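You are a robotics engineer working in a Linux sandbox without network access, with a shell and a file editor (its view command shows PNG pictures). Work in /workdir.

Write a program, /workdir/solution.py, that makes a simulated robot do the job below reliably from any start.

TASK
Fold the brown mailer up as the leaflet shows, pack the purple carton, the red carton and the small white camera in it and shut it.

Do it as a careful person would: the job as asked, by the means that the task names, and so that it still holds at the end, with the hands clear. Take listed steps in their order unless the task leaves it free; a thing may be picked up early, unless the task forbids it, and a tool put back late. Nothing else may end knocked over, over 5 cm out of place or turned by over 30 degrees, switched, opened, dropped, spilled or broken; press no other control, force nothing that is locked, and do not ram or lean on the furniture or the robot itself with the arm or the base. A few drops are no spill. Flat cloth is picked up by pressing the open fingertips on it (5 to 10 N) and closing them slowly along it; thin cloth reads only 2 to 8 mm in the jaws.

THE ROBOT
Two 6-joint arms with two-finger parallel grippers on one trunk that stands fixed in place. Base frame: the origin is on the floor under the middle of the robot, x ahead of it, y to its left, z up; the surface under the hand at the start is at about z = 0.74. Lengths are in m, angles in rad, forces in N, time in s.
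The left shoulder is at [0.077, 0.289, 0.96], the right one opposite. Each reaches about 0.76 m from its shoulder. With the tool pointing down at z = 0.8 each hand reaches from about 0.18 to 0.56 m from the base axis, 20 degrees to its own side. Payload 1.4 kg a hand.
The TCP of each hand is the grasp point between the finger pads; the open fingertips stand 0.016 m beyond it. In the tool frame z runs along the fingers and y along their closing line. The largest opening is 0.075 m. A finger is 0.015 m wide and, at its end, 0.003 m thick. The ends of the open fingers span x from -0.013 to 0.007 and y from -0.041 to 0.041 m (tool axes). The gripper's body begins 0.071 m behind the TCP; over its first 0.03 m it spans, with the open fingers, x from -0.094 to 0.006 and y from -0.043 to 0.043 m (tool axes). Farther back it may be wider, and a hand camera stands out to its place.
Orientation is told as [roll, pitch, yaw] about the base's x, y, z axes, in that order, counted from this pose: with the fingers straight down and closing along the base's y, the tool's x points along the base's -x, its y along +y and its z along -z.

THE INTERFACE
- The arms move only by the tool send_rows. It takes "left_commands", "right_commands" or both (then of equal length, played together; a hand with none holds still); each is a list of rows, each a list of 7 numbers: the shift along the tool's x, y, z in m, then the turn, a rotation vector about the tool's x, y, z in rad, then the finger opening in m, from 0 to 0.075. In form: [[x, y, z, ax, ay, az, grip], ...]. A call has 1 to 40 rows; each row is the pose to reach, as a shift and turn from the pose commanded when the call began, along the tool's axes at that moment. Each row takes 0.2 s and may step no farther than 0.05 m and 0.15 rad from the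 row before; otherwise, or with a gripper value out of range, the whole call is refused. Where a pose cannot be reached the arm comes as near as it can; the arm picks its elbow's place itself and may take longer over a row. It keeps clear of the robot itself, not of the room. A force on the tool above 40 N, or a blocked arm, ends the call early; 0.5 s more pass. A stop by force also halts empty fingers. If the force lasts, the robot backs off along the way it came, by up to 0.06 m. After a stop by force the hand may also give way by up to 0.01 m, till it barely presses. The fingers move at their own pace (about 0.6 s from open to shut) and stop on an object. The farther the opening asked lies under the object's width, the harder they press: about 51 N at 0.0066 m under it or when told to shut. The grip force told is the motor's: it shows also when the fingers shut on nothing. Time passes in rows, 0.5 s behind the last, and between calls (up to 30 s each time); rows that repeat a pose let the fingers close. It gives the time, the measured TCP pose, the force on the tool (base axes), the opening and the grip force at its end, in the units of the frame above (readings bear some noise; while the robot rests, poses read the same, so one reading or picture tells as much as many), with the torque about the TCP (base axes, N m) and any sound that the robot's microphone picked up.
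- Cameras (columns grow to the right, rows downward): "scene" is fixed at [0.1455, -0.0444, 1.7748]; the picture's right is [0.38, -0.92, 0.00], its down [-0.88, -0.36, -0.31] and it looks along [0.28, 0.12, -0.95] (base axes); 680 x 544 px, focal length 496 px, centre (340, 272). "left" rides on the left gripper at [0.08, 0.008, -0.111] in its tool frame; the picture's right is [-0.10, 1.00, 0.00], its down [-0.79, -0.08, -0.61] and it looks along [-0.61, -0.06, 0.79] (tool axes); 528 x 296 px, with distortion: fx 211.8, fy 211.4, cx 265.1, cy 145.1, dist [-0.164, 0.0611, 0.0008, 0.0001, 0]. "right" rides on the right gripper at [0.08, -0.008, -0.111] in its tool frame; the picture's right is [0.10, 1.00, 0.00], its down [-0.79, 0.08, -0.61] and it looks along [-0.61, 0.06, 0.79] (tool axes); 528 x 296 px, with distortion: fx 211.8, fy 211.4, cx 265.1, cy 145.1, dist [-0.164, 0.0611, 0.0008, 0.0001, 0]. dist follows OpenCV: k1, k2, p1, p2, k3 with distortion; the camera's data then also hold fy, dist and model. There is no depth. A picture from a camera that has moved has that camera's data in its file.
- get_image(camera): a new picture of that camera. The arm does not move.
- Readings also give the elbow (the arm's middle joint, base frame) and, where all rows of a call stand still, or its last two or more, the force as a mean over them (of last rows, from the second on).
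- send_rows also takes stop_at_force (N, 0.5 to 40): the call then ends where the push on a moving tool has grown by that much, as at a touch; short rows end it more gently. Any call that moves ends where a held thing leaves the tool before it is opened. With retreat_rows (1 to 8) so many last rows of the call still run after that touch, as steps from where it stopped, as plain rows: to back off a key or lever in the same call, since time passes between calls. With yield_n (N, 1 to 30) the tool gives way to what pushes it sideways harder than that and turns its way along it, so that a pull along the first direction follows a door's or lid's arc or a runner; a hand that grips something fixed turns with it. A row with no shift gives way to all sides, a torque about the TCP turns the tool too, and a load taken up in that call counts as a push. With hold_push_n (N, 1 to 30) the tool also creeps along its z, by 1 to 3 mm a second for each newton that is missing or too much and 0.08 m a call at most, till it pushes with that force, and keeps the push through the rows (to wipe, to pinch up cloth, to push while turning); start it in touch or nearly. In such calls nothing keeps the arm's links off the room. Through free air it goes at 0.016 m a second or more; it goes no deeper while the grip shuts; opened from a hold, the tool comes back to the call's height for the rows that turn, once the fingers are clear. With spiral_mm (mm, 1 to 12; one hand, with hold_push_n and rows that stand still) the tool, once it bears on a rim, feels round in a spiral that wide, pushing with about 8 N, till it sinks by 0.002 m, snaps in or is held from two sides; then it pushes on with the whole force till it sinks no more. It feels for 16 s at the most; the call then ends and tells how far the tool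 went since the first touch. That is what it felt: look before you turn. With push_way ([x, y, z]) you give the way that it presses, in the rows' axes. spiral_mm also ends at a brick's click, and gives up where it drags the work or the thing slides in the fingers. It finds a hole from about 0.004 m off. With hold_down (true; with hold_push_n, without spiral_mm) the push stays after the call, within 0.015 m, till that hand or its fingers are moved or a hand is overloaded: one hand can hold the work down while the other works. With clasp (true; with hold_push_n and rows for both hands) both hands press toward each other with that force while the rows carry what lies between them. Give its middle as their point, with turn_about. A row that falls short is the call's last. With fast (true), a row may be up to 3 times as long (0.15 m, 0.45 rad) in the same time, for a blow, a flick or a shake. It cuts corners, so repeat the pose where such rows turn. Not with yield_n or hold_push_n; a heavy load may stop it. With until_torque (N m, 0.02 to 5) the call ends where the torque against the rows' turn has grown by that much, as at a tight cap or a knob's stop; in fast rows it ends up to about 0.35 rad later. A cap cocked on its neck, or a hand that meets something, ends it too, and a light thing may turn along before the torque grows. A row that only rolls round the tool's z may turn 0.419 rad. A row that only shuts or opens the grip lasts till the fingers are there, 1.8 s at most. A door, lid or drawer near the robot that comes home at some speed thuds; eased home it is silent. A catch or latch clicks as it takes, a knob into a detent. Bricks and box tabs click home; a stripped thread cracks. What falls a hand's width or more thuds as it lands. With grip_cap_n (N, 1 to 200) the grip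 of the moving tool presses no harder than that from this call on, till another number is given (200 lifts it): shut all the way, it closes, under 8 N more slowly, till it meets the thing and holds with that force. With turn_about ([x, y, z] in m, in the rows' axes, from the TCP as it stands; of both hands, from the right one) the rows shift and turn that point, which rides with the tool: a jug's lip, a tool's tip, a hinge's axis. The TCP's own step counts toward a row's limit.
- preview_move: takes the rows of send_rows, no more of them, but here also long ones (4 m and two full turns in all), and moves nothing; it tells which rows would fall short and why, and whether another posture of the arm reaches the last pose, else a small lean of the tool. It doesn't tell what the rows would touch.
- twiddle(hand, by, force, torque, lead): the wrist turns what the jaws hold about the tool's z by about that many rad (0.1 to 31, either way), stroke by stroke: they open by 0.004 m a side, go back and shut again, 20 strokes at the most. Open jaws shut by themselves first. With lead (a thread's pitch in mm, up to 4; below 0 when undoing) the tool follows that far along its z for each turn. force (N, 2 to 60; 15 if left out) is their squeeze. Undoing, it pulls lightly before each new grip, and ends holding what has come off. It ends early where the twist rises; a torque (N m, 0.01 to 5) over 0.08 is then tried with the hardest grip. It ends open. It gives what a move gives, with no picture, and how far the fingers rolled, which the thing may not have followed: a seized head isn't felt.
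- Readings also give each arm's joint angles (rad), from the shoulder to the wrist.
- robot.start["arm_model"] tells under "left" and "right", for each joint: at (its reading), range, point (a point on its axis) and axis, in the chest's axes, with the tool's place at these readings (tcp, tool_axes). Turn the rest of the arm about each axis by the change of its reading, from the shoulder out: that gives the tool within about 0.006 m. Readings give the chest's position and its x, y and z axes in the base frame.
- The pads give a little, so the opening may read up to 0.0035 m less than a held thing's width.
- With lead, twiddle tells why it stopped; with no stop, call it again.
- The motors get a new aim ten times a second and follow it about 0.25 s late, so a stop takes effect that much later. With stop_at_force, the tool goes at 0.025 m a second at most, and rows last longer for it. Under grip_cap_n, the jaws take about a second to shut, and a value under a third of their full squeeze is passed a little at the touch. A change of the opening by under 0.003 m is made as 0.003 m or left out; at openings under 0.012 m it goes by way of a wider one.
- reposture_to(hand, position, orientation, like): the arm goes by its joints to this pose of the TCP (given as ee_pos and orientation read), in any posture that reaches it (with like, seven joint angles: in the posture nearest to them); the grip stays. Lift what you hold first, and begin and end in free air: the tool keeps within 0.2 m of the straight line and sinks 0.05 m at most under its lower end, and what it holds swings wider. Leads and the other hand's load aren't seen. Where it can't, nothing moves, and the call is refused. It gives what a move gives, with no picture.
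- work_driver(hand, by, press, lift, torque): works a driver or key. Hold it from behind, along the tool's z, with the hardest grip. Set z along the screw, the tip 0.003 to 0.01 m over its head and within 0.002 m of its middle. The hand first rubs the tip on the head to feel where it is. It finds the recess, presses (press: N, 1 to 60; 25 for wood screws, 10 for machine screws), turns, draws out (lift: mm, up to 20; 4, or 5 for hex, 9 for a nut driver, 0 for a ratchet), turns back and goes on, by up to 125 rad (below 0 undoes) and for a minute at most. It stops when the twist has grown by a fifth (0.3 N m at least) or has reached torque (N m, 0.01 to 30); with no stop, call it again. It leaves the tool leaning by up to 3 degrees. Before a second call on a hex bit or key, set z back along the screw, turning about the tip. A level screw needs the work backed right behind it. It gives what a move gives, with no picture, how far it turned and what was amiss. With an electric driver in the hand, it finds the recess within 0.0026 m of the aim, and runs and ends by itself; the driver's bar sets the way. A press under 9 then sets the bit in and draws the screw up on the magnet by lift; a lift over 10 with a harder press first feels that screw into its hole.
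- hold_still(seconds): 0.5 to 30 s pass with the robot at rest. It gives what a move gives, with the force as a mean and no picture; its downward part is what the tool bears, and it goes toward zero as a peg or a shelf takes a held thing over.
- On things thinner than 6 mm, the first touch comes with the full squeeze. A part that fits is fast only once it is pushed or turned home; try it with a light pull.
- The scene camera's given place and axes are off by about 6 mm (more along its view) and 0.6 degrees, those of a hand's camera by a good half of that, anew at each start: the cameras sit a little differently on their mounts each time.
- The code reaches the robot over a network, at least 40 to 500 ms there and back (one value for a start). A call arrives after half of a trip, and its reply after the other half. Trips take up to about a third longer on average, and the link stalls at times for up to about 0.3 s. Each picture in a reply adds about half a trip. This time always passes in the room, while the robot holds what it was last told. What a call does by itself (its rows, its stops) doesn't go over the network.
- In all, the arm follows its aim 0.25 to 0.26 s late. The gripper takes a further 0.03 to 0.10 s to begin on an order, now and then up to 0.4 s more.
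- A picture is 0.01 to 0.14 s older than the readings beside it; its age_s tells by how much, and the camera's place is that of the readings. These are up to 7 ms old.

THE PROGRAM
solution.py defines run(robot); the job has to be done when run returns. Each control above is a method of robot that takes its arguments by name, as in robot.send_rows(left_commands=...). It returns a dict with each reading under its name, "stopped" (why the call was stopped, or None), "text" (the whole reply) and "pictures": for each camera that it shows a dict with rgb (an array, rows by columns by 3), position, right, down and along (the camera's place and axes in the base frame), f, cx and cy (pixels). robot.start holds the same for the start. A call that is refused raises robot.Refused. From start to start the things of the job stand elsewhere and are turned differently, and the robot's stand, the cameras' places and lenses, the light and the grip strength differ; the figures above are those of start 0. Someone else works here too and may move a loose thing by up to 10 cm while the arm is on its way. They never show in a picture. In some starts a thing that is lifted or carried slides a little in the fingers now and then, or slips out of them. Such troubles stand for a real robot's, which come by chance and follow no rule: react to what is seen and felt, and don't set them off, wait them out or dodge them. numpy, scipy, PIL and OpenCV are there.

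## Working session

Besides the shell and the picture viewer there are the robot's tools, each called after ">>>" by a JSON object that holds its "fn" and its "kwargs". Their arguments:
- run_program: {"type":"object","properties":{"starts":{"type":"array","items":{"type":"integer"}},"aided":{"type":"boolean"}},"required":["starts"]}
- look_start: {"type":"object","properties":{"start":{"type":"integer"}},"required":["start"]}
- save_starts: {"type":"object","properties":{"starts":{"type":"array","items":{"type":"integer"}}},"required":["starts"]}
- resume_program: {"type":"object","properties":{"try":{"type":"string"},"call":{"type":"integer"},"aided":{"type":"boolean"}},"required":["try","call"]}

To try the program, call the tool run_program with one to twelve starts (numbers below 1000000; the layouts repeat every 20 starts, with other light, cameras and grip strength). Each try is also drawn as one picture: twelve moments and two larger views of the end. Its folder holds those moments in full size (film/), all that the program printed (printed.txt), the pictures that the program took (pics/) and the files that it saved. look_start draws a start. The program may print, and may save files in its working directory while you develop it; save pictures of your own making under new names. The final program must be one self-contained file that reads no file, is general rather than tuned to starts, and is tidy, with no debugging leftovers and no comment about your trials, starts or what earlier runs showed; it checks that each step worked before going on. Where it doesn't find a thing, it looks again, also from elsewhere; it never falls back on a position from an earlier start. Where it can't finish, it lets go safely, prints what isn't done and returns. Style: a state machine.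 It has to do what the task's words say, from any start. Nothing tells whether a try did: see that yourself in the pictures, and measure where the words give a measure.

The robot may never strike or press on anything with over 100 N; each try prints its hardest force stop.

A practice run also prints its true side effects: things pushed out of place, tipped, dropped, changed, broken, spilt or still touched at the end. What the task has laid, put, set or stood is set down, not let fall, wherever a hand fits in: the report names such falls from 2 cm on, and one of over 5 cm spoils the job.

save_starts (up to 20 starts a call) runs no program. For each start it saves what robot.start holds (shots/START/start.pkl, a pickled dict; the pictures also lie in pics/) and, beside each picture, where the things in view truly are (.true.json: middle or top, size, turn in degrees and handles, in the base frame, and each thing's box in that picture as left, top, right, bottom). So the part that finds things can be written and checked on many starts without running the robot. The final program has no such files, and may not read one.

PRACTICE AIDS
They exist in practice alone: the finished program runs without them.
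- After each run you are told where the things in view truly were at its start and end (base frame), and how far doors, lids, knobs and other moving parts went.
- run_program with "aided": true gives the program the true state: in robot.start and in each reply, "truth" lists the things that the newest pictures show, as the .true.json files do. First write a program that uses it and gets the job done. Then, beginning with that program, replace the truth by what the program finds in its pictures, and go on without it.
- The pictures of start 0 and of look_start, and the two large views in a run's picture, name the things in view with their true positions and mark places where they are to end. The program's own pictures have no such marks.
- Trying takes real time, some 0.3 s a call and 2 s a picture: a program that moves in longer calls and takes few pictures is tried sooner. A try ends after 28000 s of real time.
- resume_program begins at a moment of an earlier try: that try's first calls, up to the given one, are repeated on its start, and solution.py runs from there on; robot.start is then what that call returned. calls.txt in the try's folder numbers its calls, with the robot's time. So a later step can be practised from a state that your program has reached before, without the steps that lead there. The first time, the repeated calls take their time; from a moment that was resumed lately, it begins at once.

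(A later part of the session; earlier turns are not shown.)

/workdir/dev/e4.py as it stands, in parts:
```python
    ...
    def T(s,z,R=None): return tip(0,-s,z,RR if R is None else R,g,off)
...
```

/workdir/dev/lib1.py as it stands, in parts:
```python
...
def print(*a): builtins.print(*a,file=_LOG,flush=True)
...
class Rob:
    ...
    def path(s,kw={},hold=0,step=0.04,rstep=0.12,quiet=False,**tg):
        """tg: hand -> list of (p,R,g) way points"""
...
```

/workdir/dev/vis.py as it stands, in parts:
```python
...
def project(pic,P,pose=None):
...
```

View /workdir/start0/pics/000_scene.png

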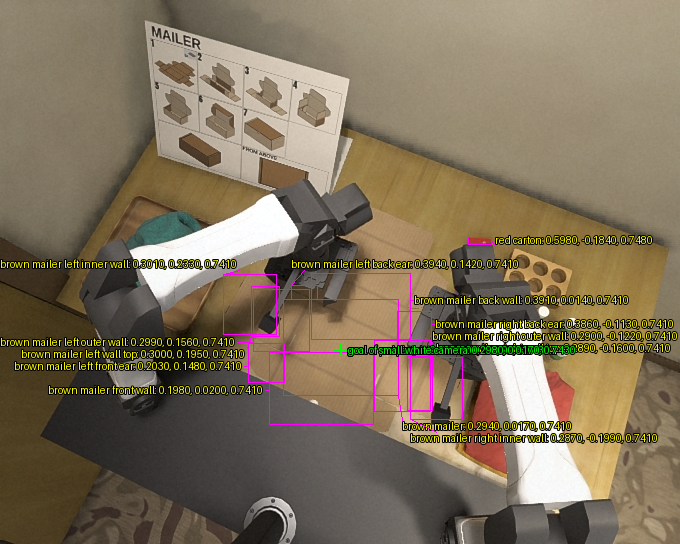

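```bash
cd /workdir && cat dev/mailer.py dev/fitflat.py dev/vis.py dev/mont.py dev/e3.py dev/e4.py; cat runs/007_start11/out.txt
```

```text
import numpy as np, cv2
D=np.pi/180
def rv2R(v): return cv2.Rodrigues(np.asarray(v,float))[0]
def Rz(a): return rv2R([0,0,a])
TH=2.6
def _arc(c,r,a0,a1,n=5): return [(c[0]+r*np.cos(a),c[1]+r*np.sin(a)) for a in np.radians(np.linspace(a0,a1,n))]
def panels():
    """name: parent, hinge point, axis, outline; the outline's first edge is the hinge."""
    P={'base':(None,(0,0),(0,0),[(-61.5,-103.5),(61.5,-103.5),(61.5,103.5),(-61.5,103.5)]),
       'front':('base',(-61.5,0),(0,1),[(-61.5,-99.7),(-61.5,99.7),(-132,99.7)]+_arc((-132,0),10,90,-90)+[(-132,-99.7)]),
       'back':('base',(61.5,0),(0,-1),[(61.5,99.7),(61.5,-99.7),(132.5,-99.7),(132.5,99.7)]),
       'lid':('back',(132.5,0),(0,-1),[(132.5,92),(132.5,-92),(252,-92),(252,92)]),
       'tuck':('lid',(252,0),(0,-1),[(252,88),(252,-88)]+_arc((297,-68),20,-90,0)+_arc((297,68),20,0,90))}
    for side,s in(('left',1),('right',-1)):
        def add(n,par,v,poly):
            poly=[(a,s*b) for a,b in poly]
            if s<0: poly=[poly[1],poly[0]]+poly[:1:-1]
            P[side+' '+n]=(par,(0,s*v),(s,0),poly)
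        add('front ear','front',99.7,[(-130.5,99.7),(-64.5,99.7),(-64.5,156),(-116,156),(-130.5,130)])
        add('back ear','back',99.7,[(64.5,99.7),(130.5,99.7),(130.5,130),(116,156),(64.5,156)])
        add('outer','base',103.5,[(-61.5,103.5),(61.5,103.5),(61.5,174.5),(-61.5,174.5)])
        add('top',side+' outer',174.5,[(-58,174.5),(58,174.5),(58,181.5),(-58,181.5)])
        add('inner',side+' top',181.5,[(-58,181.5),(58,181.5),(56,250),(-56,250)])
        add('wing','lid',92,[(134,92),(245,92),(225,153),(187,153),(168,143),(152,128),(140,111)])
    return {n:(p,np.array([*h,TH/2])/1000,np.array([*a,0.]),np.array(o)/1000) for n,(p,h,a,o) in P.items()}
PANELS=panels()
def frames(x,y,yaw,ang,z=0.74):
    F={'base':(Rz(yaw),np.array([x,y,z]))}
    for n,(par,h,a,_) in PANELS.items():
        if par:
            R,t=F[par]; Rh=rv2R(a*ang.get(n,0.)*D)
            F[n]=(R@Rh,t+R@(h-Rh@h))
    return F
import sys; sys.path.insert(0,'/workdir/dev')
from mailer import *
from vis import *
from scipy.ndimage import map_coordinates
from scipy.spatial.transform import Rotation as Rot
def outline_pts():
    pts=[];nor=[]
    for n,(par,h,a,o) in PANELS.items():
        for i in range(len(o)):
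            p,q=o[i],o[(i+1)%len(o)]; L=np.linalg.norm(q-p); d=(q-p)/L; nn=np.array([d[1],-d[0]])
            k=max(1,int(L/0.004))
            for f in (np.arange(k)+.5)/k:
                m=p+f*(q-p)
                if all(cv2.pointPolygonTest((oo*1000).astype(np.float32),tuple((m+nn*e)*1000),False)<0 for _,_,_,oo in PANELS.values() for e in(0.002,0.005,0.008)):
                    pts.append([*m,TH/1000]); nor.append([*nn,0])
    return np.array(pts),np.array(nor)
PTS,NOR=outline_pts()
def chroma(rgb,s=0.8):
    L=np.log(cv2.GaussianBlur(rgb.astype(np.float32),(0,0),s)+4); return L[...,0]-1.5*L[...,1]+.5*L[...,2]
def gripmask(pic,hand,g):
    m=np.zeros(pic['rgb'].shape[:2],np.uint8)
    if hand=='scene': return m
    sg=1 if hand=='left' else -1
    C=np.array([.08,.008*sg,-.111]); Rm=np.array([[-.1*sg,1,0],[-.79,-.08*sg,-.61],[-.61,-.06*sg,.79]])
    for s in(1,-1):
        P=np.array([[x,s*(g/2+y),z] for x,y,z in[(.007,0,.016),(.007,.003,.016),(-.008,0,.016),(.007,0,-.07),(.007,.027,-.06),(-.094,0,-.06),(-.094,.025,-.06),(.007,.027,-.075)]])
        cv2.fillConvexPoly(m,cv2.convexHull(project(pic,P,(C,Rm)).astype(np.int32)),1)
    m[222:,130:400]=1
    return cv2.dilate(m,np.ones((17,17),np.uint8))
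def fit(pic,hand,g,c,yaw,show=None):
    C0=np.array(pic['position']); R0=np.array([pic['right'],pic['down'],pic['along']])
    M=Rz(yaw); P=PTS@M.T+[c[0],c[1],.74]; N=NOR@M.T
    ch=chroma(pic['rgb']); mask=gripmask(pic,hand,g); H,W=ch.shape
    def pose(x): return C0+x[:3],R0@rv2R(x[3:]).T
    x=np.zeros(6)
    for rad in(20,20,14,10,7,5,4,3,3):
        u=project(pic,P,pose(x)); un=project(pic,P+N*.001,pose(x))-u
        tg=project(pic,P+np.cross(N,[0,0,1])*.001,pose(x))-u
        n=np.stack([tg[:,1],-tg[:,0]],1); n/=np.linalg.norm(n,axis=1)[:,None]+1e-9; n*=np.sign((n*un).sum(1))[:,None]
        ok=(u[:,0]>6)&(u[:,0]<W-6)&(u[:,1]>6)&(u[:,1]<H-6); ok[ok]&=mask[u[ok,1].astype(int),u[ok,0].astype(int)]==0
        s=np.arange(-rad-4,rad+4.01,.5); t=np.stack([-n[:,1],n[:,0]],1)
        pr=sum(map_coordinates(ch,[(u[:,1]+k*t[:,1])[:,None]+n[:,1,None]*s,(u[:,0]+k*t[:,0])[:,None]+n[:,0,None]*s],order=1,mode='nearest') for k in(-2,0,2))/3
        ker=np.r_[np.linspace(.4,1,8),0,-np.linspace(1,.4,8)]; ker/=ker[:8].sum()
        r=np.array([np.correlate(p,ker,'valid') for p in pr]); ss=s[8:-8]
        r=np.where(r>.16,0,r)
        k=(r*np.exp(-(ss/rad)**2/2)).argmax(1); val=r[np.arange(len(k)),k]
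        ww=np.maximum(r-val[:,None]*.7,0)*(abs(ss[None]-ss[k][:,None])<2.1); d=(ww*ss).sum(1)/(ww.sum(1)+1e-9)
        ok&=val>.03
        Jm=np.stack([((project(pic,P,pose(x+np.eye(6)[i]*1e-4))-u)*n).sum(1)/1e-4 for i in range(6)],1)
        w=ok*1.
        for _ in range(6):
            pr_=np.diag(1/np.array([.01]*3+[.05]*3)**2)*(rad**2/4)
            dx=np.linalg.solve(Jm.T@(w[:,None]*Jm)+pr_,Jm.T@(w*d)-pr_@x); e=d-Jm@dx; w=ok/(1+(e/(rad/4))**2)
        x+=dx
    if show:
        im=cv2.resize(pic['rgb'][...,::-1],None,fx=2,fy=2); u=project(pic,P,pose(x))
        for a,o,ee in zip(u,ok,e): cv2.circle(im,tuple((a*2+.5).astype(int)),1,(0,255,0) if o and abs(ee)<1 else (0,0,255),-1)
        cv2.imwrite(show,im)
    sc=np.linalg.norm(un,axis=1)
    return x,ok,e,e/np.maximum((un*n).sum(1),1e-3)
if __name__=='__main__':
    np.set_printoptions(precision=1,suppress=True,linewidth=200)
    E=[];out={}
    for run in ['003_start16','003_start8','003_start9']:
        L=pickle.load(open(f'/workdir/runs/{run}/log.pkl','rb')); print(run)
        T={t['name']:t for l in L for t in l['truth']}
        c=np.array(T['brown mailer']['centre']); d=np.array(T['brown mailer left inner wall']['centre'])-T['brown mailer right inner wall']['centre']; yaw=np.arctan2(d[1],d[0])-np.pi/2
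        out[run]=[]
        for i,l in enumerate(L):
            h=l['cam']; x,ok,e,emm=fit(l['pic'],h,.075,c,yaw,'/workdir/tmp/a.png' if (run,i)==('003_start8',15) else None)
            if h=='scene': print('scene',x[:3]*1000,x[3:]/D); continue
            p=np.array(l['last'][h+'_ee_pos']); C=np.array(l['pic']['position'])
            dp=x[:3]+(rv2R(x[3:])-np.eye(3))@(p-C)
            good=(ok&(abs(e)<1)).sum()
            out[run].append((h,l['last'],l['cmd'],x,good))
            if run!='003_start9' and i%2 or run=='003_start9' and i in(1,2,3,13,14,15): print(h[0],good,ok.sum(),'q',np.array(l['last'][h+'_joint angles'])[[0,1,3,4,5,6]],'tcp err',dp*1000,'rot',x[3:]/D)
            if good>100: E.append(np.where(ok&(abs(e)<3),emm,np.nan))
    pickle.dump(out,open('/workdir/tmp/calib.pkl','wb')); np.save('/workdir/tmp/E.npy',np.nanmedian(E,0))
import numpy as np, cv2, pickle
def project(pic,P,pose=None):
    C=np.array(pic['position']); Rm=np.array([pic['right'],pic['down'],pic['along']])
    if pose is not None: C,Rm=pose
    X=(P-C)@Rm.T
    x=X[...,0]/X[...,2]; y=X[...,1]/X[...,2]
    if 'dist' in pic:
        k1,k2,p1,p2,k3=pic['dist']; r2=x*x+y*y; f=1+k1*r2+k2*r2*r2
        x,y=x*f+2*p1*x*y+p2*(r2+2*x*x),y*f+p1*(r2+2*y*y)+2*p2*x*y
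    u=pic['f']*x+pic['cx']; v=pic.get('fy',pic['f'])*y+pic['cy']
    bad=X[...,2]<0.02
    return np.stack([np.where(bad,-99,u),np.where(bad,-99,v)],-1)
def rect(pic,c,yaw,res=0.0005,ur=(-0.16,0.34),vr=(-0.28,0.28),z=0.743,pose=None):
    u=np.arange(ur[1],ur[0],-res); v=np.arange(vr[1],vr[0],-res)
    V,U=np.meshgrid(v,u)
    P=np.stack([c[0]+U*np.cos(yaw)-V*np.sin(yaw),c[1]+U*np.sin(yaw)+V*np.cos(yaw),np.full_like(U,z)],-1)
    m=project(pic,P,pose).astype(np.float32)
    return cv2.remap(pic['rgb'],m[...,0],m[...,1],cv2.INTER_CUBIC)[...,::-1].copy()
import sys,cv2,glob,numpy as np,os
# usage: mont.py run scale cols [crop x0,y0,x1,y1 | -] names...
run=sys.argv[1]
d=sorted(glob.glob('/workdir/runs/*'))[-1] if run=='last' else glob.glob('/workdir/runs/%s*'%run)[0]
sc=float(sys.argv[2]); cols=int(sys.argv[3]); crop=None if sys.argv[4]=='-' else list(map(int,sys.argv[4].split(',')))
fs=[]
for n in sys.argv[5:]:
    if ':' in n:
        cam,sl=n.split(':',1); al=sorted(glob.glob(d+'/pics/*_%s.png'%cam)) if cam!='film' else sorted(glob.glob(d+'/film/*.png'))
        if ',' in sl or ':' not in sl: fs+=[al[int(i)] for i in sl.split(',') if i]
        else: fs+=al[slice(*[int(x) if x else None for x in sl.split(':')])]
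    else: fs+=sorted(glob.glob(d+'/pics/%s*.png'%n))
ims=[]
for f in fs:
    im=cv2.imread(f)
    if crop and im.shape[0]>400: im=im[crop[1]:crop[3],crop[0]:crop[2]]
    im=(255*(im/255.)**0.8).astype(np.uint8)
    ims.append((f,im))
W=int(ims[0][1].shape[1]*sc); out=[]
for f,im in ims:
    im=cv2.resize(im,(W,int(im.shape[0]*W/im.shape[1])),interpolation=cv2.INTER_CUBIC if W>im.shape[1] else cv2.INTER_AREA)
    cv2.putText(im,os.path.basename(f)[:-4],(4,14),0,0.45,(0,255,255),1); out.append(im)
rows=[]
for i in range(0,len(out),cols):
    r=out[i:i+cols]; H=max(x.shape[0] for x in r)
    r=[np.pad(x,((0,H-x.shape[0]),(0,0),(0,0))) for x in r]+[np.zeros((H,W,3),np.uint8)]*(cols-len(r))
    rows.append(np.hstack(r))
cv2.imwrite('/workdir/tmp/a.png',np.vstack(rows))
def run(robot):
    b=Rob(robot); b.watch=['right back ear']
    m=b.tr['brown mailer']; c=np.array(m['centre']); c[2]=0.74; yaw=(m['yaw']+90)*D; M=Rz(yaw)
    def W(u,v,z): return c+M@np.array([u,v,z])/1000
    def tip(u,v,z,R,g=0.0,off=(0,0,0.016)): return (W(u,v,z)-R@np.array(off),R,g)
    RL=M@tool(-45,25,-45)
    b.go(left=tip(90,70,60,RL),quiet=True)
    b.go(left=tip(90,70,-18,RL),step=0.01)
    def ang():
        b.angles(('right',)); return b.tr['right back ear']['now']
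    for name,RR,g,off in [('closed0',M@tool(90,2,0),0,(0,0.003,0.016)),('pad',M@tool(90,6,0),0.06,(0,-0.03,0.016)),('side',M@tool(90,0,-80),0,(0.007,0,0.016)),('closed12',M@tool(90,12,0),0,(0,0.003,0.016))]:
        print('====',name)
        def T(u,v,z): return tip(u,v,z,RR,g,off)
        def rel(du,dv,dz): return (b.p['right']+M@np.array([du,dv,dz])/1000,RR,g)
        def pos(): print('     pos',M.T@(b.pos('right')+b.rot('right')@off-c)*1000)
        b.go(right=T(95,-165,40),quiet=True,hold=2)
        b.go(right=T(95,-165,-7),step=0.01); pos()
        down=[float(x) for x in RR.T@[0,0,-1]]
        b.go(right=rel(0,26,0),step=0.002,kw=dict(hold_push_n=2,push_way=down)); pos()
        b.img('right')
        b.path(right=[rel(0,0,15),rel(0,2,22),rel(0,4,28)],step=0.008); pos()
        a=ang()
        b.path(right=[rel(0,4,6),rel(0,8,12)],step=0.008); pos()
        a=ang()
        b.go(right=T(95,-185,40),quiet=True)
        a=ang()
        if a>5: break
    if a>5:
        RR=M@tool(90,20,0); g=0; off=(0,0.003,0.016)
        for A in (30,45,60,75,90,105,120,140):
            b.go(right=T(95,-175,20),quiet=True)
            b.go(right=T(95,-170,0),quiet=True)
            b.path(right=[T(95,-100-40*np.cos(x*D),max(0,40*np.sin(x*D))) for x in range(0,A+1,5)],step=0.01)
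            ang()
            b.path(right=[T(95,-100-45*np.cos(x*D),max(5,40*np.sin(x*D))) for x in range(A,0,-15)]+[T(95,-175,20)],step=0.01,quiet=True)
            ang()
    b.save()
def run(robot):
    b=Rob(robot)
    m=b.tr['brown mailer']; c=np.array(m['centre']); c[2]=0.74; yaw=(m['yaw']+90)*D; M=Rz(yaw)
    def W(u,v,z): return c+M@np.array([u,v,z])/1000
    def tip(u,v,z,R,g=0.0,off=(0,0,0.016)): return (W(u,v,z)-R@np.array(off),R,g)
    def prev(h,p,R,g):
        row=[float(x) for x in (*(b.R[h].T@(p-b.p[h])),*R2rv(b.R[h].T@R),g)]
        r=robot.preview_move(**{h+'_commands':[row]}); return r['text'][:230].replace('\n',' | ')
    R=tool(0,5,90)
    b.go(right=(np.array([0.30,-0.12,0.80]),R,0.06),left=(np.array([0.33,0.25,0.9]),tool(0,0,0),0.06),quiet=True)
    for x in (0.225,0.21,0.20,0.19,0.17):
        print('shelf tip x',x,prev('right',np.array([x,-0.06,0.742])-R@[0,0.03,0.016],R,0.06))
    b.go(right=(np.array([0.33,-0.04,0.85]),tool(0,0,0),0.0),left=(np.array([0.33,0.2,0.85]),tool(0,0,0),0.0),quiet=True)
    for y in (0.12,0.09,0.07,0.05,0.03):
        print('other hand',y+0.04,prev('left',np.array([0.33,y,0.85]),tool(0,0,0),0.0))
    # drag
    RL=M@tool(-45,10,0); RR=M@tool(45,10,0)
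    b.go(left=tip(0,140,40,RL),right=tip(0,-140,40,RR),quiet=True)
    b.go(left=tip(0,140,-10,RL),right=tip(0,-140,-10,RR),step=0.01)
    b.go(left=tip(-40,140,-10,RL),right=tip(-40,-140,-10,RR),step=0.005)
    b.angles()
    b.go(left=tip(5,140,-10,RL),right=tip(5,-140,-10,RR),step=0.005)
    b.angles()
    b.go(left=tip(0,140,40,RL),right=tip(0,-140,40,RR),quiet=True)
    r=robot.reposture_to(hand='right',position=[float(x) for x in b.p['right']],orientation=[float(x) for x in R2ori(b.R['right'])]); print('repost',r['t'],r['stopped'],r['right_ee_pos'],b.p['right'])
    b.angles()
    m=b.tr['brown mailer']; c=np.array(m['centre']); c[2]=0.74; yaw=(m['yaw']+90)*D; M=Rz(yaw)
    RL=M@tool(-60,30,0)
    b.go(left=tip(0,50,40,RL,0.07),quiet=True)
    b.go(left=tip(0,50,-5,RL,0.07),step=0.01)
    RR=M@tool(90,8,0); g=0.06; off=(0,-0.03,0.016)
    def T(s,z,R=None): return tip(0,-s,z,RR if R is None else R,g,off)
    def pos(): print('     pos',M.T@(b.pos('right')+b.rot('right')@off-c)*1000)
    def ang(): b.angles(('scene','right'))
    b.go(right=T(260,40),quiet=True,hold=2)
    b.go(right=T(260,-10),step=0.01); pos()
    b.go(right=T(228,-8),step=0.004); pos()
    b.path(right=[T(232,20),T(228,45),T(215,70)],step=0.02); pos(); ang()
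    b.path(right=[T(240,70),T(270,60)],step=0.02); ang()
    b.go(right=T(265,0),step=0.02); pos()
    b.go(right=T(232,3),step=0.01); pos(); ang()
    b.path(right=[T(222,20),T(200,40),T(160,50),T(130,50),T(100,50)],step=0.01); pos(); ang()
    b.save()
shelf tip x 0.225 every row is in reach
shelf tip x 0.21 every row is in reach
shelf tip x 0.2 every row is in reach
shelf tip x 0.19 right hand would fall short: row 1 (row 1: the arm would meet the robot's body; short by 0.011 m and 0.0 rad; no clear posture reaches the last pose from here; it does with the tool turned by [-0.192, 0.192, -0.017] rad about the 
shelf tip x 0.17 right hand would fall short: row 1 (row 1: the arm would meet the robot's body; short by 0.034 m and 0.0 rad; no clear posture reaches the last pose from here; it does with the tool turned by [0.0, 0.524, 0.0] rad about the base a
other hand 0.16 every row is in reach
other hand 0.13 left hand would fall short: row 1 (row 1: the arm would meet the other arm; short by 0.022 m and 0.0 rad; no clear posture reaches the last pose from here; it does with the tool turned by [-0.262, 0.0, 0.0] rad about the base axes
other hand 0.11000000000000001 left hand would fall short: row 1 (row 1: the arm would meet the other arm; short by 0.041 m and 0.0 rad; no clear posture reaches the last pose from here; it does with the tool turned by [-0.262, 0.0, 0.0] rad about the base axes
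other hand 0.09 left hand would fall short: row 1 (row 1: the arm would meet the other arm; short by 0.06 m and 0.0 rad; no clear posture reaches the last pose from here; it does with the tool turned by [-0.524, 0.0, 0.0] rad about the base axes)
other hand 0.07 left hand would fall short: row 1 (row 1: the arm would meet the other arm; short by 0.081 m and 0.0 rad; no clear posture reaches the last pose from here; it does with the tool turned by [-0.524, 0.0, 0.0] rad about the base axes
11 l cmd [0.372  0.1439 0.7458] err [ 3.8  1.2 13.7] rot [ 0.3 -0.9 -0.1] F [-0.3, -0.1, 6.3] w 0.0
11 r cmd [ 0.3621 -0.1398  0.7458] err [ 3.5  2.1 14.5] rot [-0.1 -0.6 -0.2] F [-1.6, 0.1, 7.9] w 0.0
13 l cmd [0.332  0.1453 0.7458] err [39.2 -1.6 15.6] rot [-0.7 -7.6  0.7] F [3.8, 3.4, 10.1] w 0.0
13 r cmd [ 0.3221 -0.1384  0.7458] err [38.7  3.5 15.9] rot [ 0.7 -7.4 -0.7] F [5.2, -2.3, 8.8] w 0.0
   ANG [0.369, 0.002, 0.741] -92.0 0 {}
16 l cmd [0.377  0.1438 0.7458] err [-0.6  2.3 13.4] rot [ 0.5 -0.4  0.3] F [-3.3, 0.7, 6.9] w 0.0
16 r cmd [ 0.3671 -0.14    0.7458] err [-1.   1.9 13.9] rot [ 0.2  0.1 -0.2] F [-3.7, -2.6, 8.5] w 0.0
   ANG [0.369, 0.002, 0.741] -92.0 0 {}
repost 17.9 None [0.3576, -0.1407, 0.7901] [ 0.3621 -0.1398  0.7958]
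   ANG [0.369, 0.002, 0.742] -92.0 0 {}
21 l cmd [0.367  0.059  0.7489] err [ 4.3  0.4 27.7] rot [-0.5 -0.5  0.1] F [-5.2, 7.1, 21.2] w 0.0696
24 r cmd [ 0.3609 -0.2304  0.75  ] err [3.9 0.2 8.7] rot [-0.4 -0.7 -0.1] F [0.0, -0.6, 7.0] w 0.0603
     pos [   4.0865 -259.8189   -1.1355]
26 r cmd [ 0.362  -0.1984  0.752 ] err [  0.4 -15.2   5.2] rot [-2.9 -0.3 -0. ] F [-0.2, -3.8, 3.5] w 0.0606
     pos [   1.0559 -244.1582   -1.4027]
28 r cmd [ 0.3625 -0.1854  0.83  ] err [-2.5 -5.3 -6.2] rot [-0.9  0.7  0.2] F [0.1, -1.4, -0.6] w 0.0603
     pos [  -2.3959 -220.6881   64.2138]
   ANG [0.369, 0.002, 0.741] -92.0 0 {}
30 r cmd [ 0.3605 -0.2404  0.82  ] err [ 1.1  0.4 -0.5] rot [-0.5  0.2 -0. ] F [1.3, 0.7, 0.0] w 0.0603
   ANG [0.369, 0.002, 0.741] -92.0 0 {}
32 r cmd [ 0.3607 -0.2354  0.76  ] err [ 4.2 -2.6  4.5] rot [-0.4 -0.7  0.2] F [0.3, 0.5, 0.8] w 0.0603
     pos [   4.5967 -267.6094    4.6645]
33 r cmd [ 0.3619 -0.2024  0.763 ] err [-1.4 -3.1  1.3] rot [-0.3 -0.1  0.2] F [-1.4, -0.1, 0.4] w 0.0603
     pos [  -1.1057 -235.2435    4.4079]
   ANG [0.369, 0.002, 0.741] -92.0 0 {}
37 r cmd [ 0.3665 -0.0705  0.81  ] err [-0.3 -0.6  1.7] rot [ 0.5 -0.2  0.2] F [-1.6, -1.4, -0.3] w 0.0603
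     pos [  -0.0797 -100.4654   51.4512]
   ANG [0.369, 0.002, 0.741] -92.0 0 {}
```

```bash
cd /workdir && python3 -c "
import json
t=json.load(open('shots/16/pics/000_scene.true.json'))
for th in (t if isinstance(t,list) else t.get('things',t)): print(th)
" | cut -c1-420; ls shots/16 shots/16/pics
```

```text
{'name': 'brown mailer', 'centre': [0.357, 0.079, 0.741], 'size': [0.206, 0.123, 0.003], 'yaw': -91.0, 'tilt': 0, 'foot_top_z': [0.74, 0.743], 'box': [325, 291, 439, 375]}
{'name': 'purple carton', 'centre': [0.481, -0.14, 0.748], 'size': [0.048, 0.075, 0.016], 'yaw': -76.0, 'tilt': 0, 'foot_top_z': [0.74, 0.756], 'box': [487, 284, 514, 321]}
{'name': 'brown mailer inside', 'top': [0.361, 0.079, 0.743], 'size': [0.162, 0.096], 'yaw': -91.0}
{'name': 'red carton', 'centre': [0.599, -0.141, 0.748], 'size': [0.048, 0.075, 0.016], 'yaw': -76.0, 'tilt': 0, 'foot_top_z': [0.74, 0.756], 'box': [498, 234, 524, 269]}
{'name': 'small white camera', 'centre': [0.5, 0.323, 0.754], 'size': [0.052, 0.062, 0.028], 'yaw': -99.0, 'tilt': 0, 'foot_top_z': [0.74, 0.768]}
{'name': 'travel bottle', 'centre': [0.445, -0.336, 0.782], 'size': [0.029, 0.029, 0.084], 'yaw': -90.0, 'tilt': 0, 'foot_top_z': [0.74, 0.824], 'box': [584, 326, 609, 350]}
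{'name': 'brown mailer left outer wall', 'centre': [0.36, 0.218, 0.741], 'moves': 'turns', 'axis': [1.0, -0.03, 0.0], 'pivot': [0.36, 0.182, 0.741], 'now': 0.0, 'shut_open': [90.0, 0.0], 'box': [291, 282, 343, 346]}
{'name': 'folded red t-shirt', 'centre': [0.303, -0.308, 0.771], 'size': [0.189, 0.229, 0.021], 'yaw': -89.0, 'tilt': 0, 'foot_top_z': [0.761, 0.782], 'box': [520, 345, 622, 469]}
{'name': 'brown mailer left wall top', 'centre': [0.361, 0.257, 0.741], 'moves': 'turns', 'axis': [1.0, -0.03, 0.0], 'pivot': [0.361, 0.253, 0.741], 'now': 0.0, 'shut_open': [90.0, 0.0], 'box': [289, 283, 310, 335]}
{'name': 'brown mailer left front ear', 'centre': [0.265, 0.209, 0.741], 'handles': [[0.269, 0.231, 0.741]], 'moves': 'turns', 'axis': [1.0, -0.03, 0.0], 'pivot': [0.262, 0.182, 0.741], 'now': -0.0, 'shut_open': [90.0, 0.0], 'box': [292, 341, 326, 378]}
{'name': 'brown mailer left inner wall', 'centre': [0.362, 0.295, 0.741], 'handles': [[0.363, 0.322, 0.741]], 'moves': 'turns', 'axis': [1.0, -0.03, 0.0], 'pivot': [0.362, 0.26, 0.741], 'now': 0.0, 'shut_open': [90.0, 0.0], 'box': [258, 275, 306, 334]}
{'name': 'folded yellow t-shirt', 'centre': [0.301, -0.305, 0.75], 'size': [0.189, 0.229, 0.021], 'yaw': -91.0, 'tilt': 0, 'foot_top_z': [0.738, 0.762], 'box': [512, 354, 600, 474]}
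{'name': 'travel bottle', 'centre': [0.503, -0.336, 0.782], 'size': [0.029, 0.029, 0.084], 'yaw': -65.0, 'tilt': 0, 'foot_top_z': [0.74, 0.824], 'box': [588, 299, 613, 324]}
{'name': 'brown mailer left back ear', 'centre': [0.456, 0.204, 0.741], 'handles': [[0.452, 0.226, 0.741]], 'moves': 'turns', 'axis': [1.0, -0.03, 0.0], 'pivot': [0.457, 0.176, 0.741], 'now': 0.0, 'shut_open': [90.0, 0.0], 'box': [319, 260, 353, 290]}
{'name': 'travel bottle', 'centre': [0.445, -0.278, 0.782], 'size': [0.029, 0.029, 0.084], 'yaw': -65.0, 'tilt': 0, 'foot_top_z': [0.74, 0.824], 'box': [556, 319, 579, 343]}
{'name': 'brown mailer front wall', 'centre': [0.26, 0.082, 0.741], 'moves': 'turns', 'axis': [0.03, 1.0, 0.0], 'pivot': [0.295, 0.081, 0.741], 'now': 0.0, 'shut_open': [90.0, 0.0], 'box': [316, 346, 422, 408]}
shots/16:
pics
start.pkl

shots/16/pics:
000_left.json
000_left.png
000_left.true.json
000_right.json
000_right.png
000_right.true.json
000_scene.json
000_scene.png
000_scene.true.json
```

```bash
cd /workdir && python3 -c "
import json,glob
seen={}
for f in sorted(glob.glob('shots/*/pics/*.true.json')):
    t=json.load(open(f))
    for th in t:
        if 'mailer' in th['name'] and th['name'] not in seen: seen[th['name']]=(f,th)
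for k,(f,th) in seen.items(): print(f[6:9],{a:b for a,b in th.items() if a not in('box','moves')})
" | cut -c1-300; python3 - <<'E'
import cv2,numpy as np,glob
best=[]
for s in range(20):
    im=cv2.imread(f'/workdir/shots/{s}/pics/000_scene.png'); best.append(im)
im=best[0][10:200,135:360]
cv2.imwrite('/workdir/tmp/a.png',cv2.resize(im,None,fx=4,fy=4,interpolation=cv2.INTER_CUBIC))
E
```

```text
Traceback (most recent call last):
  File "<string>", line 7, in <module>
    if 'mailer' in th['name'] and th['name'] not in seen: seen[th['name']]=(f,th)
                   ~~^^^^^^^^
TypeError: string indices must be integers, not 'str'
```

```bash
cd /workdir && python3 -c "
import json,glob
seen={}
for f in sorted(glob.glob('shots/*/pics/*.true.json')):
    t=json.load(open(f))
    for th in t['things']:
        if 'mailer' in th['name'] and th['name'] not in seen: seen[th['name']]=(f,th)
for k,(f,th) in seen.items(): print(f[6:9],{a:b for a,b in th.items() if a not in('box','moves')})
print({k:v for k,v in t.items() if k!='things'})
" | cut -c1-300
```

```text
0/p {'name': 'brown mailer', 'centre': [0.294, 0.017, 0.741], 'size': [0.206, 0.123, 0.003], 'yaw': -92.0, 'tilt': 0, 'foot_top_z': [0.74, 0.743]}
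0/p {'name': 'brown mailer inside', 'top': [0.298, 0.017, 0.743], 'size': [0.162, 0.096], 'yaw': -92.0}
0/p {'name': 'brown mailer left outer wall', 'centre': [0.299, 0.156, 0.741], 'axis': [1.0, -0.03, 0.0], 'pivot': [0.298, 0.121, 0.741], 'now': 0.0, 'shut_open': [90.0, 0.0]}
0/p {'name': 'brown mailer left back ear', 'centre': [0.394, 0.142, 0.741], 'handles': [[0.391, 0.164, 0.741]], 'axis': [1.0, -0.03, 0.0], 'pivot': [0.395, 0.114, 0.741], 'now': 0.0, 'shut_open': [90.0, 0.0]}
0/p {'name': 'brown mailer left wall top', 'centre': [0.3, 0.195, 0.741], 'axis': [1.0, -0.03, 0.0], 'pivot': [0.3, 0.192, 0.741], 'now': 0.0, 'shut_open': [90.0, 0.0]}
0/p {'name': 'brown mailer right wall top', 'centre': [0.289, -0.16, 0.741], 'axis': [-1.0, 0.03, 0.0], 'pivot': [0.289, -0.157, 0.741], 'now': 0.0, 'shut_open': [90.0, 0.0]}
0/p {'name': 'brown mailer right outer wall', 'centre': [0.29, -0.122, 0.741], 'axis': [-1.0, 0.03, 0.0], 'pivot': [0.291, -0.086, 0.741], 'now': 0.0, 'shut_open': [90.0, 0.0]}
0/p {'name': 'brown mailer right inner wall', 'centre': [0.287, -0.199, 0.741], 'handles': [[0.286, -0.226, 0.741]], 'axis': [-1.0, 0.03, 0.0], 'pivot': [0.288, -0.164, 0.741], 'now': 0.0, 'shut_open': [90.0, 0.0]}
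0/p {'name': 'brown mailer back wall', 'centre': [0.391, 0.014, 0.741], 'axis': [-0.03, -1.0, 0.0], 'pivot': [0.356, 0.015, 0.741], 'now': -0.0, 'shut_open': [90.0, 0.0]}
0/p {'name': 'brown mailer left front ear', 'centre': [0.203, 0.148, 0.741], 'handles': [[0.207, 0.17, 0.741]], 'axis': [1.0, -0.03, 0.0], 'pivot': [0.2, 0.12, 0.741], 'now': -0.0, 'shut_open': [90.0, 0.0]}
0/p {'name': 'brown mailer left inner wall', 'centre': [0.301, 0.233, 0.741], 'handles': [[0.302, 0.261, 0.741]], 'axis': [1.0, -0.03, 0.0], 'pivot': [0.3, 0.198, 0.741], 'now': 0.0, 'shut_open': [90.0, 0.0]}
0/p {'name': 'brown mailer right back ear', 'centre': [0.386, -0.113, 0.741], 'handles': [[0.381, -0.135, 0.741]], 'axis': [-1.0, 0.03, 0.0], 'pivot': [0.389, -0.086, 0.741], 'now': 0.0, 'shut_open': [90.0, 0.0]}
0/p {'name': 'brown mailer front wall', 'centre': [0.198, 0.02, 0.741], 'axis': [0.03, 1.0, 0.0], 'pivot': [0.233, 0.019, 0.741], 'now': 0.0, 'shut_open': [90.0, 0.0]}
1/p {'name': 'brown mailer right front ear', 'centre': [0.316, -0.006, 0.741], 'handles': [[0.322, -0.028, 0.741]], 'axis': [-1.0, -0.07, 0.0], 'pivot': [0.312, 0.021, 0.741], 'now': -0.0, 'shut_open': [90.0, 0.0]}
12/ {'name': 'brown mailer left lid wing', 'centre': [0.488, 0.113, 0.741], 'handles': [[0.505, 0.138, 0.741]], 'axis': [0.98, -0.19, 0.0], 'pivot': [0.481, 0.088, 0.741], 'now': 0.0, 'shut_open': [90.0, 0.0]}
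13/ {'name': 'brown mailer right lid wing', 'centre': [0.506, -0.126, 0.741], 'handles': [[0.516, -0.154, 0.741]], 'axis': [-1.0, 0.06, 0.0], 'pivot': [0.506, -0.099, 0.741], 'now': 0.0, 'shut_open': [90.0, 0.0]}
{'time_s': 0.0}
```

View /workdir/tmp/a.png

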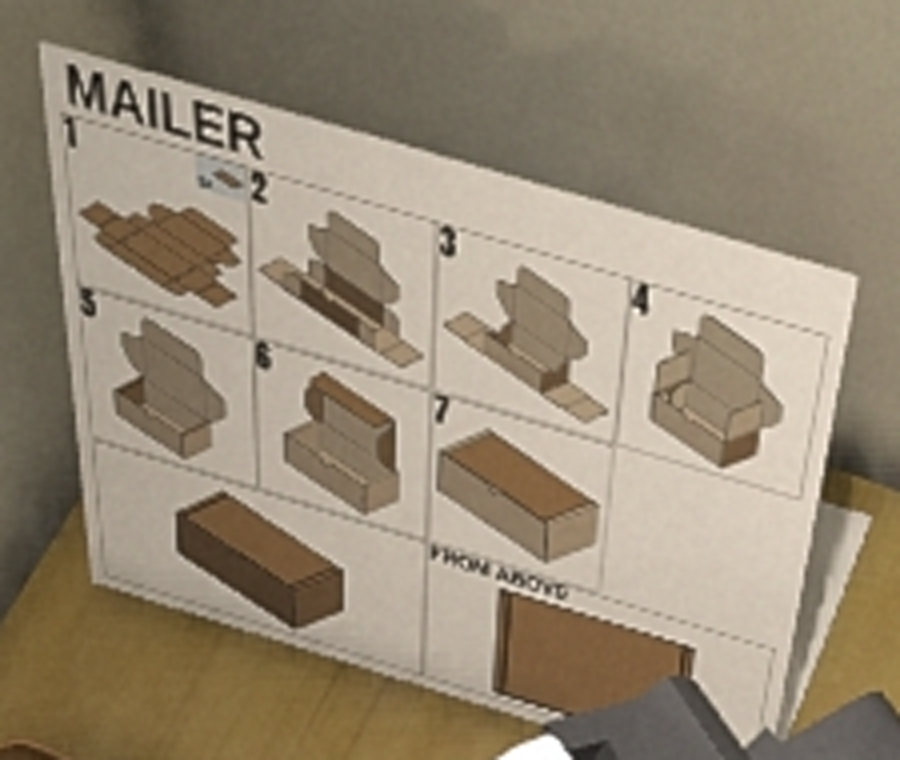

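```bash
cd /workdir && cat dev/e2.py && python3 dev/mont.py 003_start8 1 2 - left:1,4 right:2,7 && python3 - <<'E'
import pickle
L=pickle.load(open('/workdir/runs/003_start8/log.pkl','rb'))
print(len(L),{k:v for k,v in L[3]['pic'].items() if k!='rgb'})
s=pickle.load(open('/workdir/shots/8/start.pkl','rb')); print(s.keys()); print(s['text'][:600])
C=pickle.load(open('/workdir/runs/007_start11/calls.pkl','rb')); print(C[3]['last']['text'])
E
```

```text
def run(robot):
    b=Rob(robot)
    park={'left':([0.2,0.5,1.0],ori2R([0,0,0.5]),0.075),'right':([0.2,-0.5,1.0],ori2R([0,0,-0.5]),0.075)}
    b.go(**park)
    b.img('scene')
    m=b.tr['brown mailer']; c=np.array(m['centre']); yaw=(m['yaw']+90)*D
    for h,sg in(('left',1),('right',-1)):
        for (u,v,z,pit,yw) in [(0.0,0.1,0.93,0,0),(0.0,0.0,0.87,0,0),(-0.05,0.05,0.85,0.3,0),(-0.03,0.15,0.83,0.3,-0.3),(0.08,0.15,0.83,0.3,0.3),(0.1,0.0,0.85,0,0),(0.2,0.05,0.85,0,0),(0.2,0.05,0.90,-0.3,0),(0.05,0.05,0.85,0,-0.8),(0.05,0.05,0.85,0,0.8),(0.0,0.05,0.80,0,0),(0.0,0.1,0.93,0,0)]:
            p=c+Rz(yaw)@[u,sg*v,0]; p[2]=z
            b.go(**{h:(p,ori2R([0,pit,yaw+sg*yw]),0.075)},hold=1)
            b.img(h)
        b.go(**{h:park[h]})
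    b.save()
25 {'position': array([0.2405, 0.106 , 0.9824]), 'right': array([ 0.0977,  0.9948, -0.0288]), 'down': array([ 0.9212, -0.0795,  0.381 ]), 'along': array([ 0.3767, -0.0637, -0.9242]), 'f': 211.8, 'cx': 265.1, 'cy': 145.1, 'fy': 211.4, 'dist': array([-1.64e-01,  6.11e-02,  8.00e-04,  1.00e-04,  0.00e+00]), 'model': 'radial', 'age_s': 0.03}
dict_keys(['stopped', 'text', 't', 'left_ee_pos', 'left_orientation', 'left_ft_force', 'left_wrist_torque', 'left_grip_width', 'left_finger_force', 'left_joint angles', 'left_elbow', 'right_ee_pos', 'right_orientation', 'right_ft_force', 'right_wrist_torque', 'right_grip_width', 'right_finger_force', 'right_joint angles', 'right_elbow', 'chest position', 'chest axes', 'pictures', 'arm_model'])
t: 0.0
left_ee_pos: [0.3512, 0.179, 0.9535]
left_orientation: [-0.011, -0.003, -0.002]
left_ft_force: [0.4, 0.2, -0.7]
left_wrist_torque: [0.02, 0.01, -0.03]
left_grip_width: 0.0752
left_finger_force: 0.1
left_joint angles: [0.342, 0.321, 0.0, 1.557, 1.258, 1.562, 0.342]
left_elbow: [0.157, 0.265, 1.2108]
right_ee_pos: [0.3068, -0.1295, 1.0111]
right_orientation: [0.007, 0.0, 0.002]
right_ft_force: [-0.7, -1.2, 0.1]
right_wrist_torque: [0.01, -0.04, 0.03]
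right_grip_width: 0.0752
right_finger_force: 0.1
right_joint angles: [0.527, 0.255, 0.0, 1.414, 1.47, 1.564, 0.525]
right_elbow: [0.135, -0.
t: 11.1
left_ee_pos: [0.3758, 0.1451, 0.7595]
left_orientation: [-0.118, -0.138, -0.03]
left_ft_force: [-0.3, -0.1, 6.3]
left_wrist_torque: [0.06, 0.1, -0.04]
left_grip_width: 0.0
left_finger_force: 40.7
left_joint angles: [0.382, 0.604, 0.0, 1.976, 0.393, 1.506, 0.351]
left_elbow: [0.218, 0.237, 1.177]
right_ee_pos: [0.3656, -0.1377, 0.7603]
right_orientation: [0.122, -0.134, -0.046]
right_ft_force: [-1.6, 0.1, 7.9]
right_wrist_torque: [-0.08, 0.07, 0.0]
right_grip_width: 0.0
right_finger_force: 42.7
right_joint angles: [0.408, 0.578, 0.0, 2.019, 0.37, 1.52, 0.45]
right_elbow: [0.2109, -0.2348, 1.1808]
left joints allow a turn about the tool's z of: [2.443, -1.745]
right joints allow a turn about the tool's z of: [1.571, -2.618]
chest position: [-0.0, -0.0001, 0.9602]
chest axes: [[1.0, 0.0, 0.0002], [0.0, 1.0, 0.0], [-0.0002, 0.0, 1.0]]
```

View /workdir/tmp/a.png

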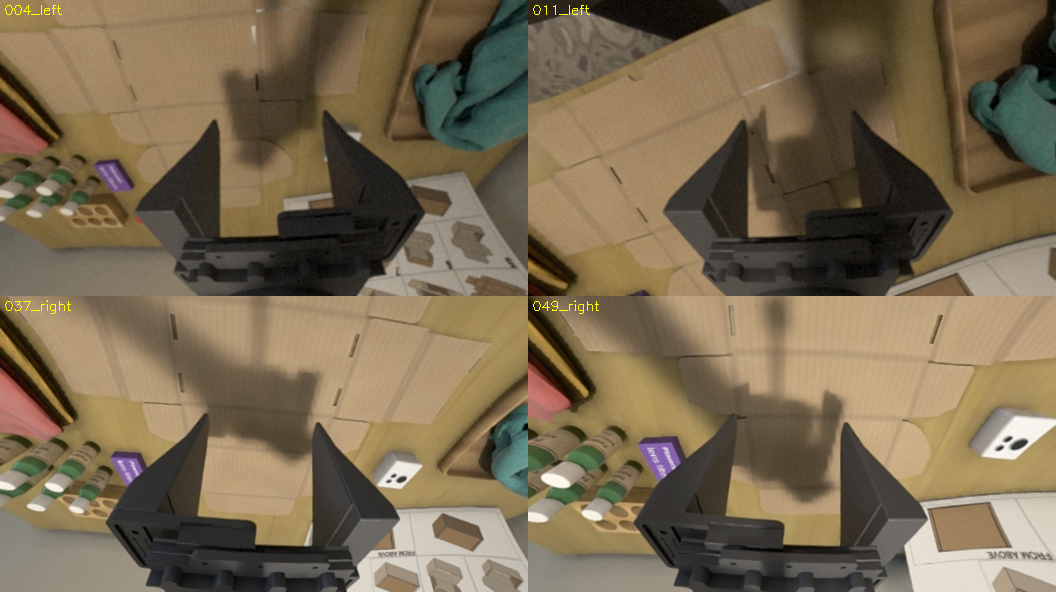

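```bash
cd /workdir && cat > tmp/tips.py <<'E'
import sys; sys.path.insert(0,'/workdir/dev')
import numpy as np, cv2, pickle
from vis import *
from scipy.spatial.transform import Rotation as Rot
R0=np.diag([-1.,1.,-1.])
out=[]
for run in ['003_start16','003_start8','003_start9']:
    L=pickle.load(open(f'/workdir/runs/{run}/log.pkl','rb'))
    for h in('left','right'):
        ls=[l for l in L if l['cam']==h]
        G=np.array([l['pic']['rgb'][...,0].astype(np.float32) for l in ls])
        comp=np.percentile(G,75,axis=0)
        l=ls[0]; R=Rot.from_euler('xyz',l['last'][h+'_orientation']).as_matrix()@R0; p=np.array(l['last'][h+'_ee_pos']); pic=l['pic']
        C=R.T@(pic['position']-p); A=np.array([pic['right'],pic['down'],pic['along']])@R
        print(run,h,np.round(C*1000,1),np.round(A,3).tolist(),pic['f'],pic['cx'],pic['cy'])
        for s in(-1,1):
            P=np.array([[x,s*(0.0375+y),0.016] for x,y in[(-.005,0),(.005,0),(.005,.003),(-.005,.003)]])
            u=project(pic,P,(C,A)); c=np.round(u.mean(0)).astype(int)
            w=comp[c[1]-16:c[1]+24,c[0]-16:c[0]+16]; w=cv2.resize(np.clip(w*1.4,0,255).astype(np.uint8),None,fx=6,fy=6,interpolation=cv2.INTER_CUBIC); w=cv2.cvtColor(w,cv2.COLOR_GRAY2BGR)
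            cv2.polylines(w,[((u-c+16+.5)*6).astype(np.int32)],True,(0,0,255))
            out.append(w)
cv2.imwrite('/workdir/tmp/a.png',np.vstack([np.hstack(out[:6]),np.hstack(out[6:])]))
for s in (0,3,5,12):
    st=pickle.load(open(f'/workdir/shots/{s}/start.pkl','rb')); h='left'; pic=st['pictures'][h]
    R=Rot.from_euler('xyz',st[h+'_orientation']).as_matrix()@R0; p=np.array(st[h+'_ee_pos'])
    print(s,np.round(R.T@(pic['position']-p)*1000,1),pic['f'],pic['cx'],pic['cy'],pic['rgb'].shape)
E
python3 tmp/tips.py
```

```text
003_start16 left [  80.3    7.6 -110.4] [[-0.099, 0.995, -0.001], [-0.788, -0.079, -0.611], [-0.608, -0.06, 0.792]] 211.8 265.1 145.1
003_start16 right [  81.1   -8.1 -110.7] [[0.096, 0.995, -0.001], [-0.788, 0.076, -0.611], [-0.608, 0.06, 0.792]] 211.8 265.1 145.1
003_start8 left [  80.4    8.3 -110.5] [[-0.098, 0.995, 0.001], [-0.786, -0.076, -0.614], [-0.611, -0.061, 0.789]] 211.8 265.1 145.1
003_start8 right [  80.    -7.9 -111. ] [[0.096, 0.995, -0.001], [-0.786, 0.075, -0.613], [-0.61, 0.06, 0.79]] 211.8 265.1 145.1
003_start9 left [  80.6    7.5 -110.4] [[-0.098, 0.995, 0.001], [-0.788, -0.077, -0.611], [-0.608, -0.061, 0.792]] 211.8 265.1 145.1
003_start9 right [  81.1   -7.3 -110.9] [[0.097, 0.995, 0.001], [-0.787, 0.077, -0.612], [-0.609, 0.059, 0.791]] 211.8 265.1 145.1
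0 [  79.9    7.7 -110.5] 211.8 265.1 145.1 (296, 528, 3)
3 [  79.8    7.8 -110.5] 211.8 265.1 145.1 (296, 528, 3)
5 [  80.1    7.8 -110.6] 211.8 265.1 145.1 (296, 528, 3)
12 [  80.6    7.3 -110.6] 211.8 265.1 145.1 (296, 528, 3)
```

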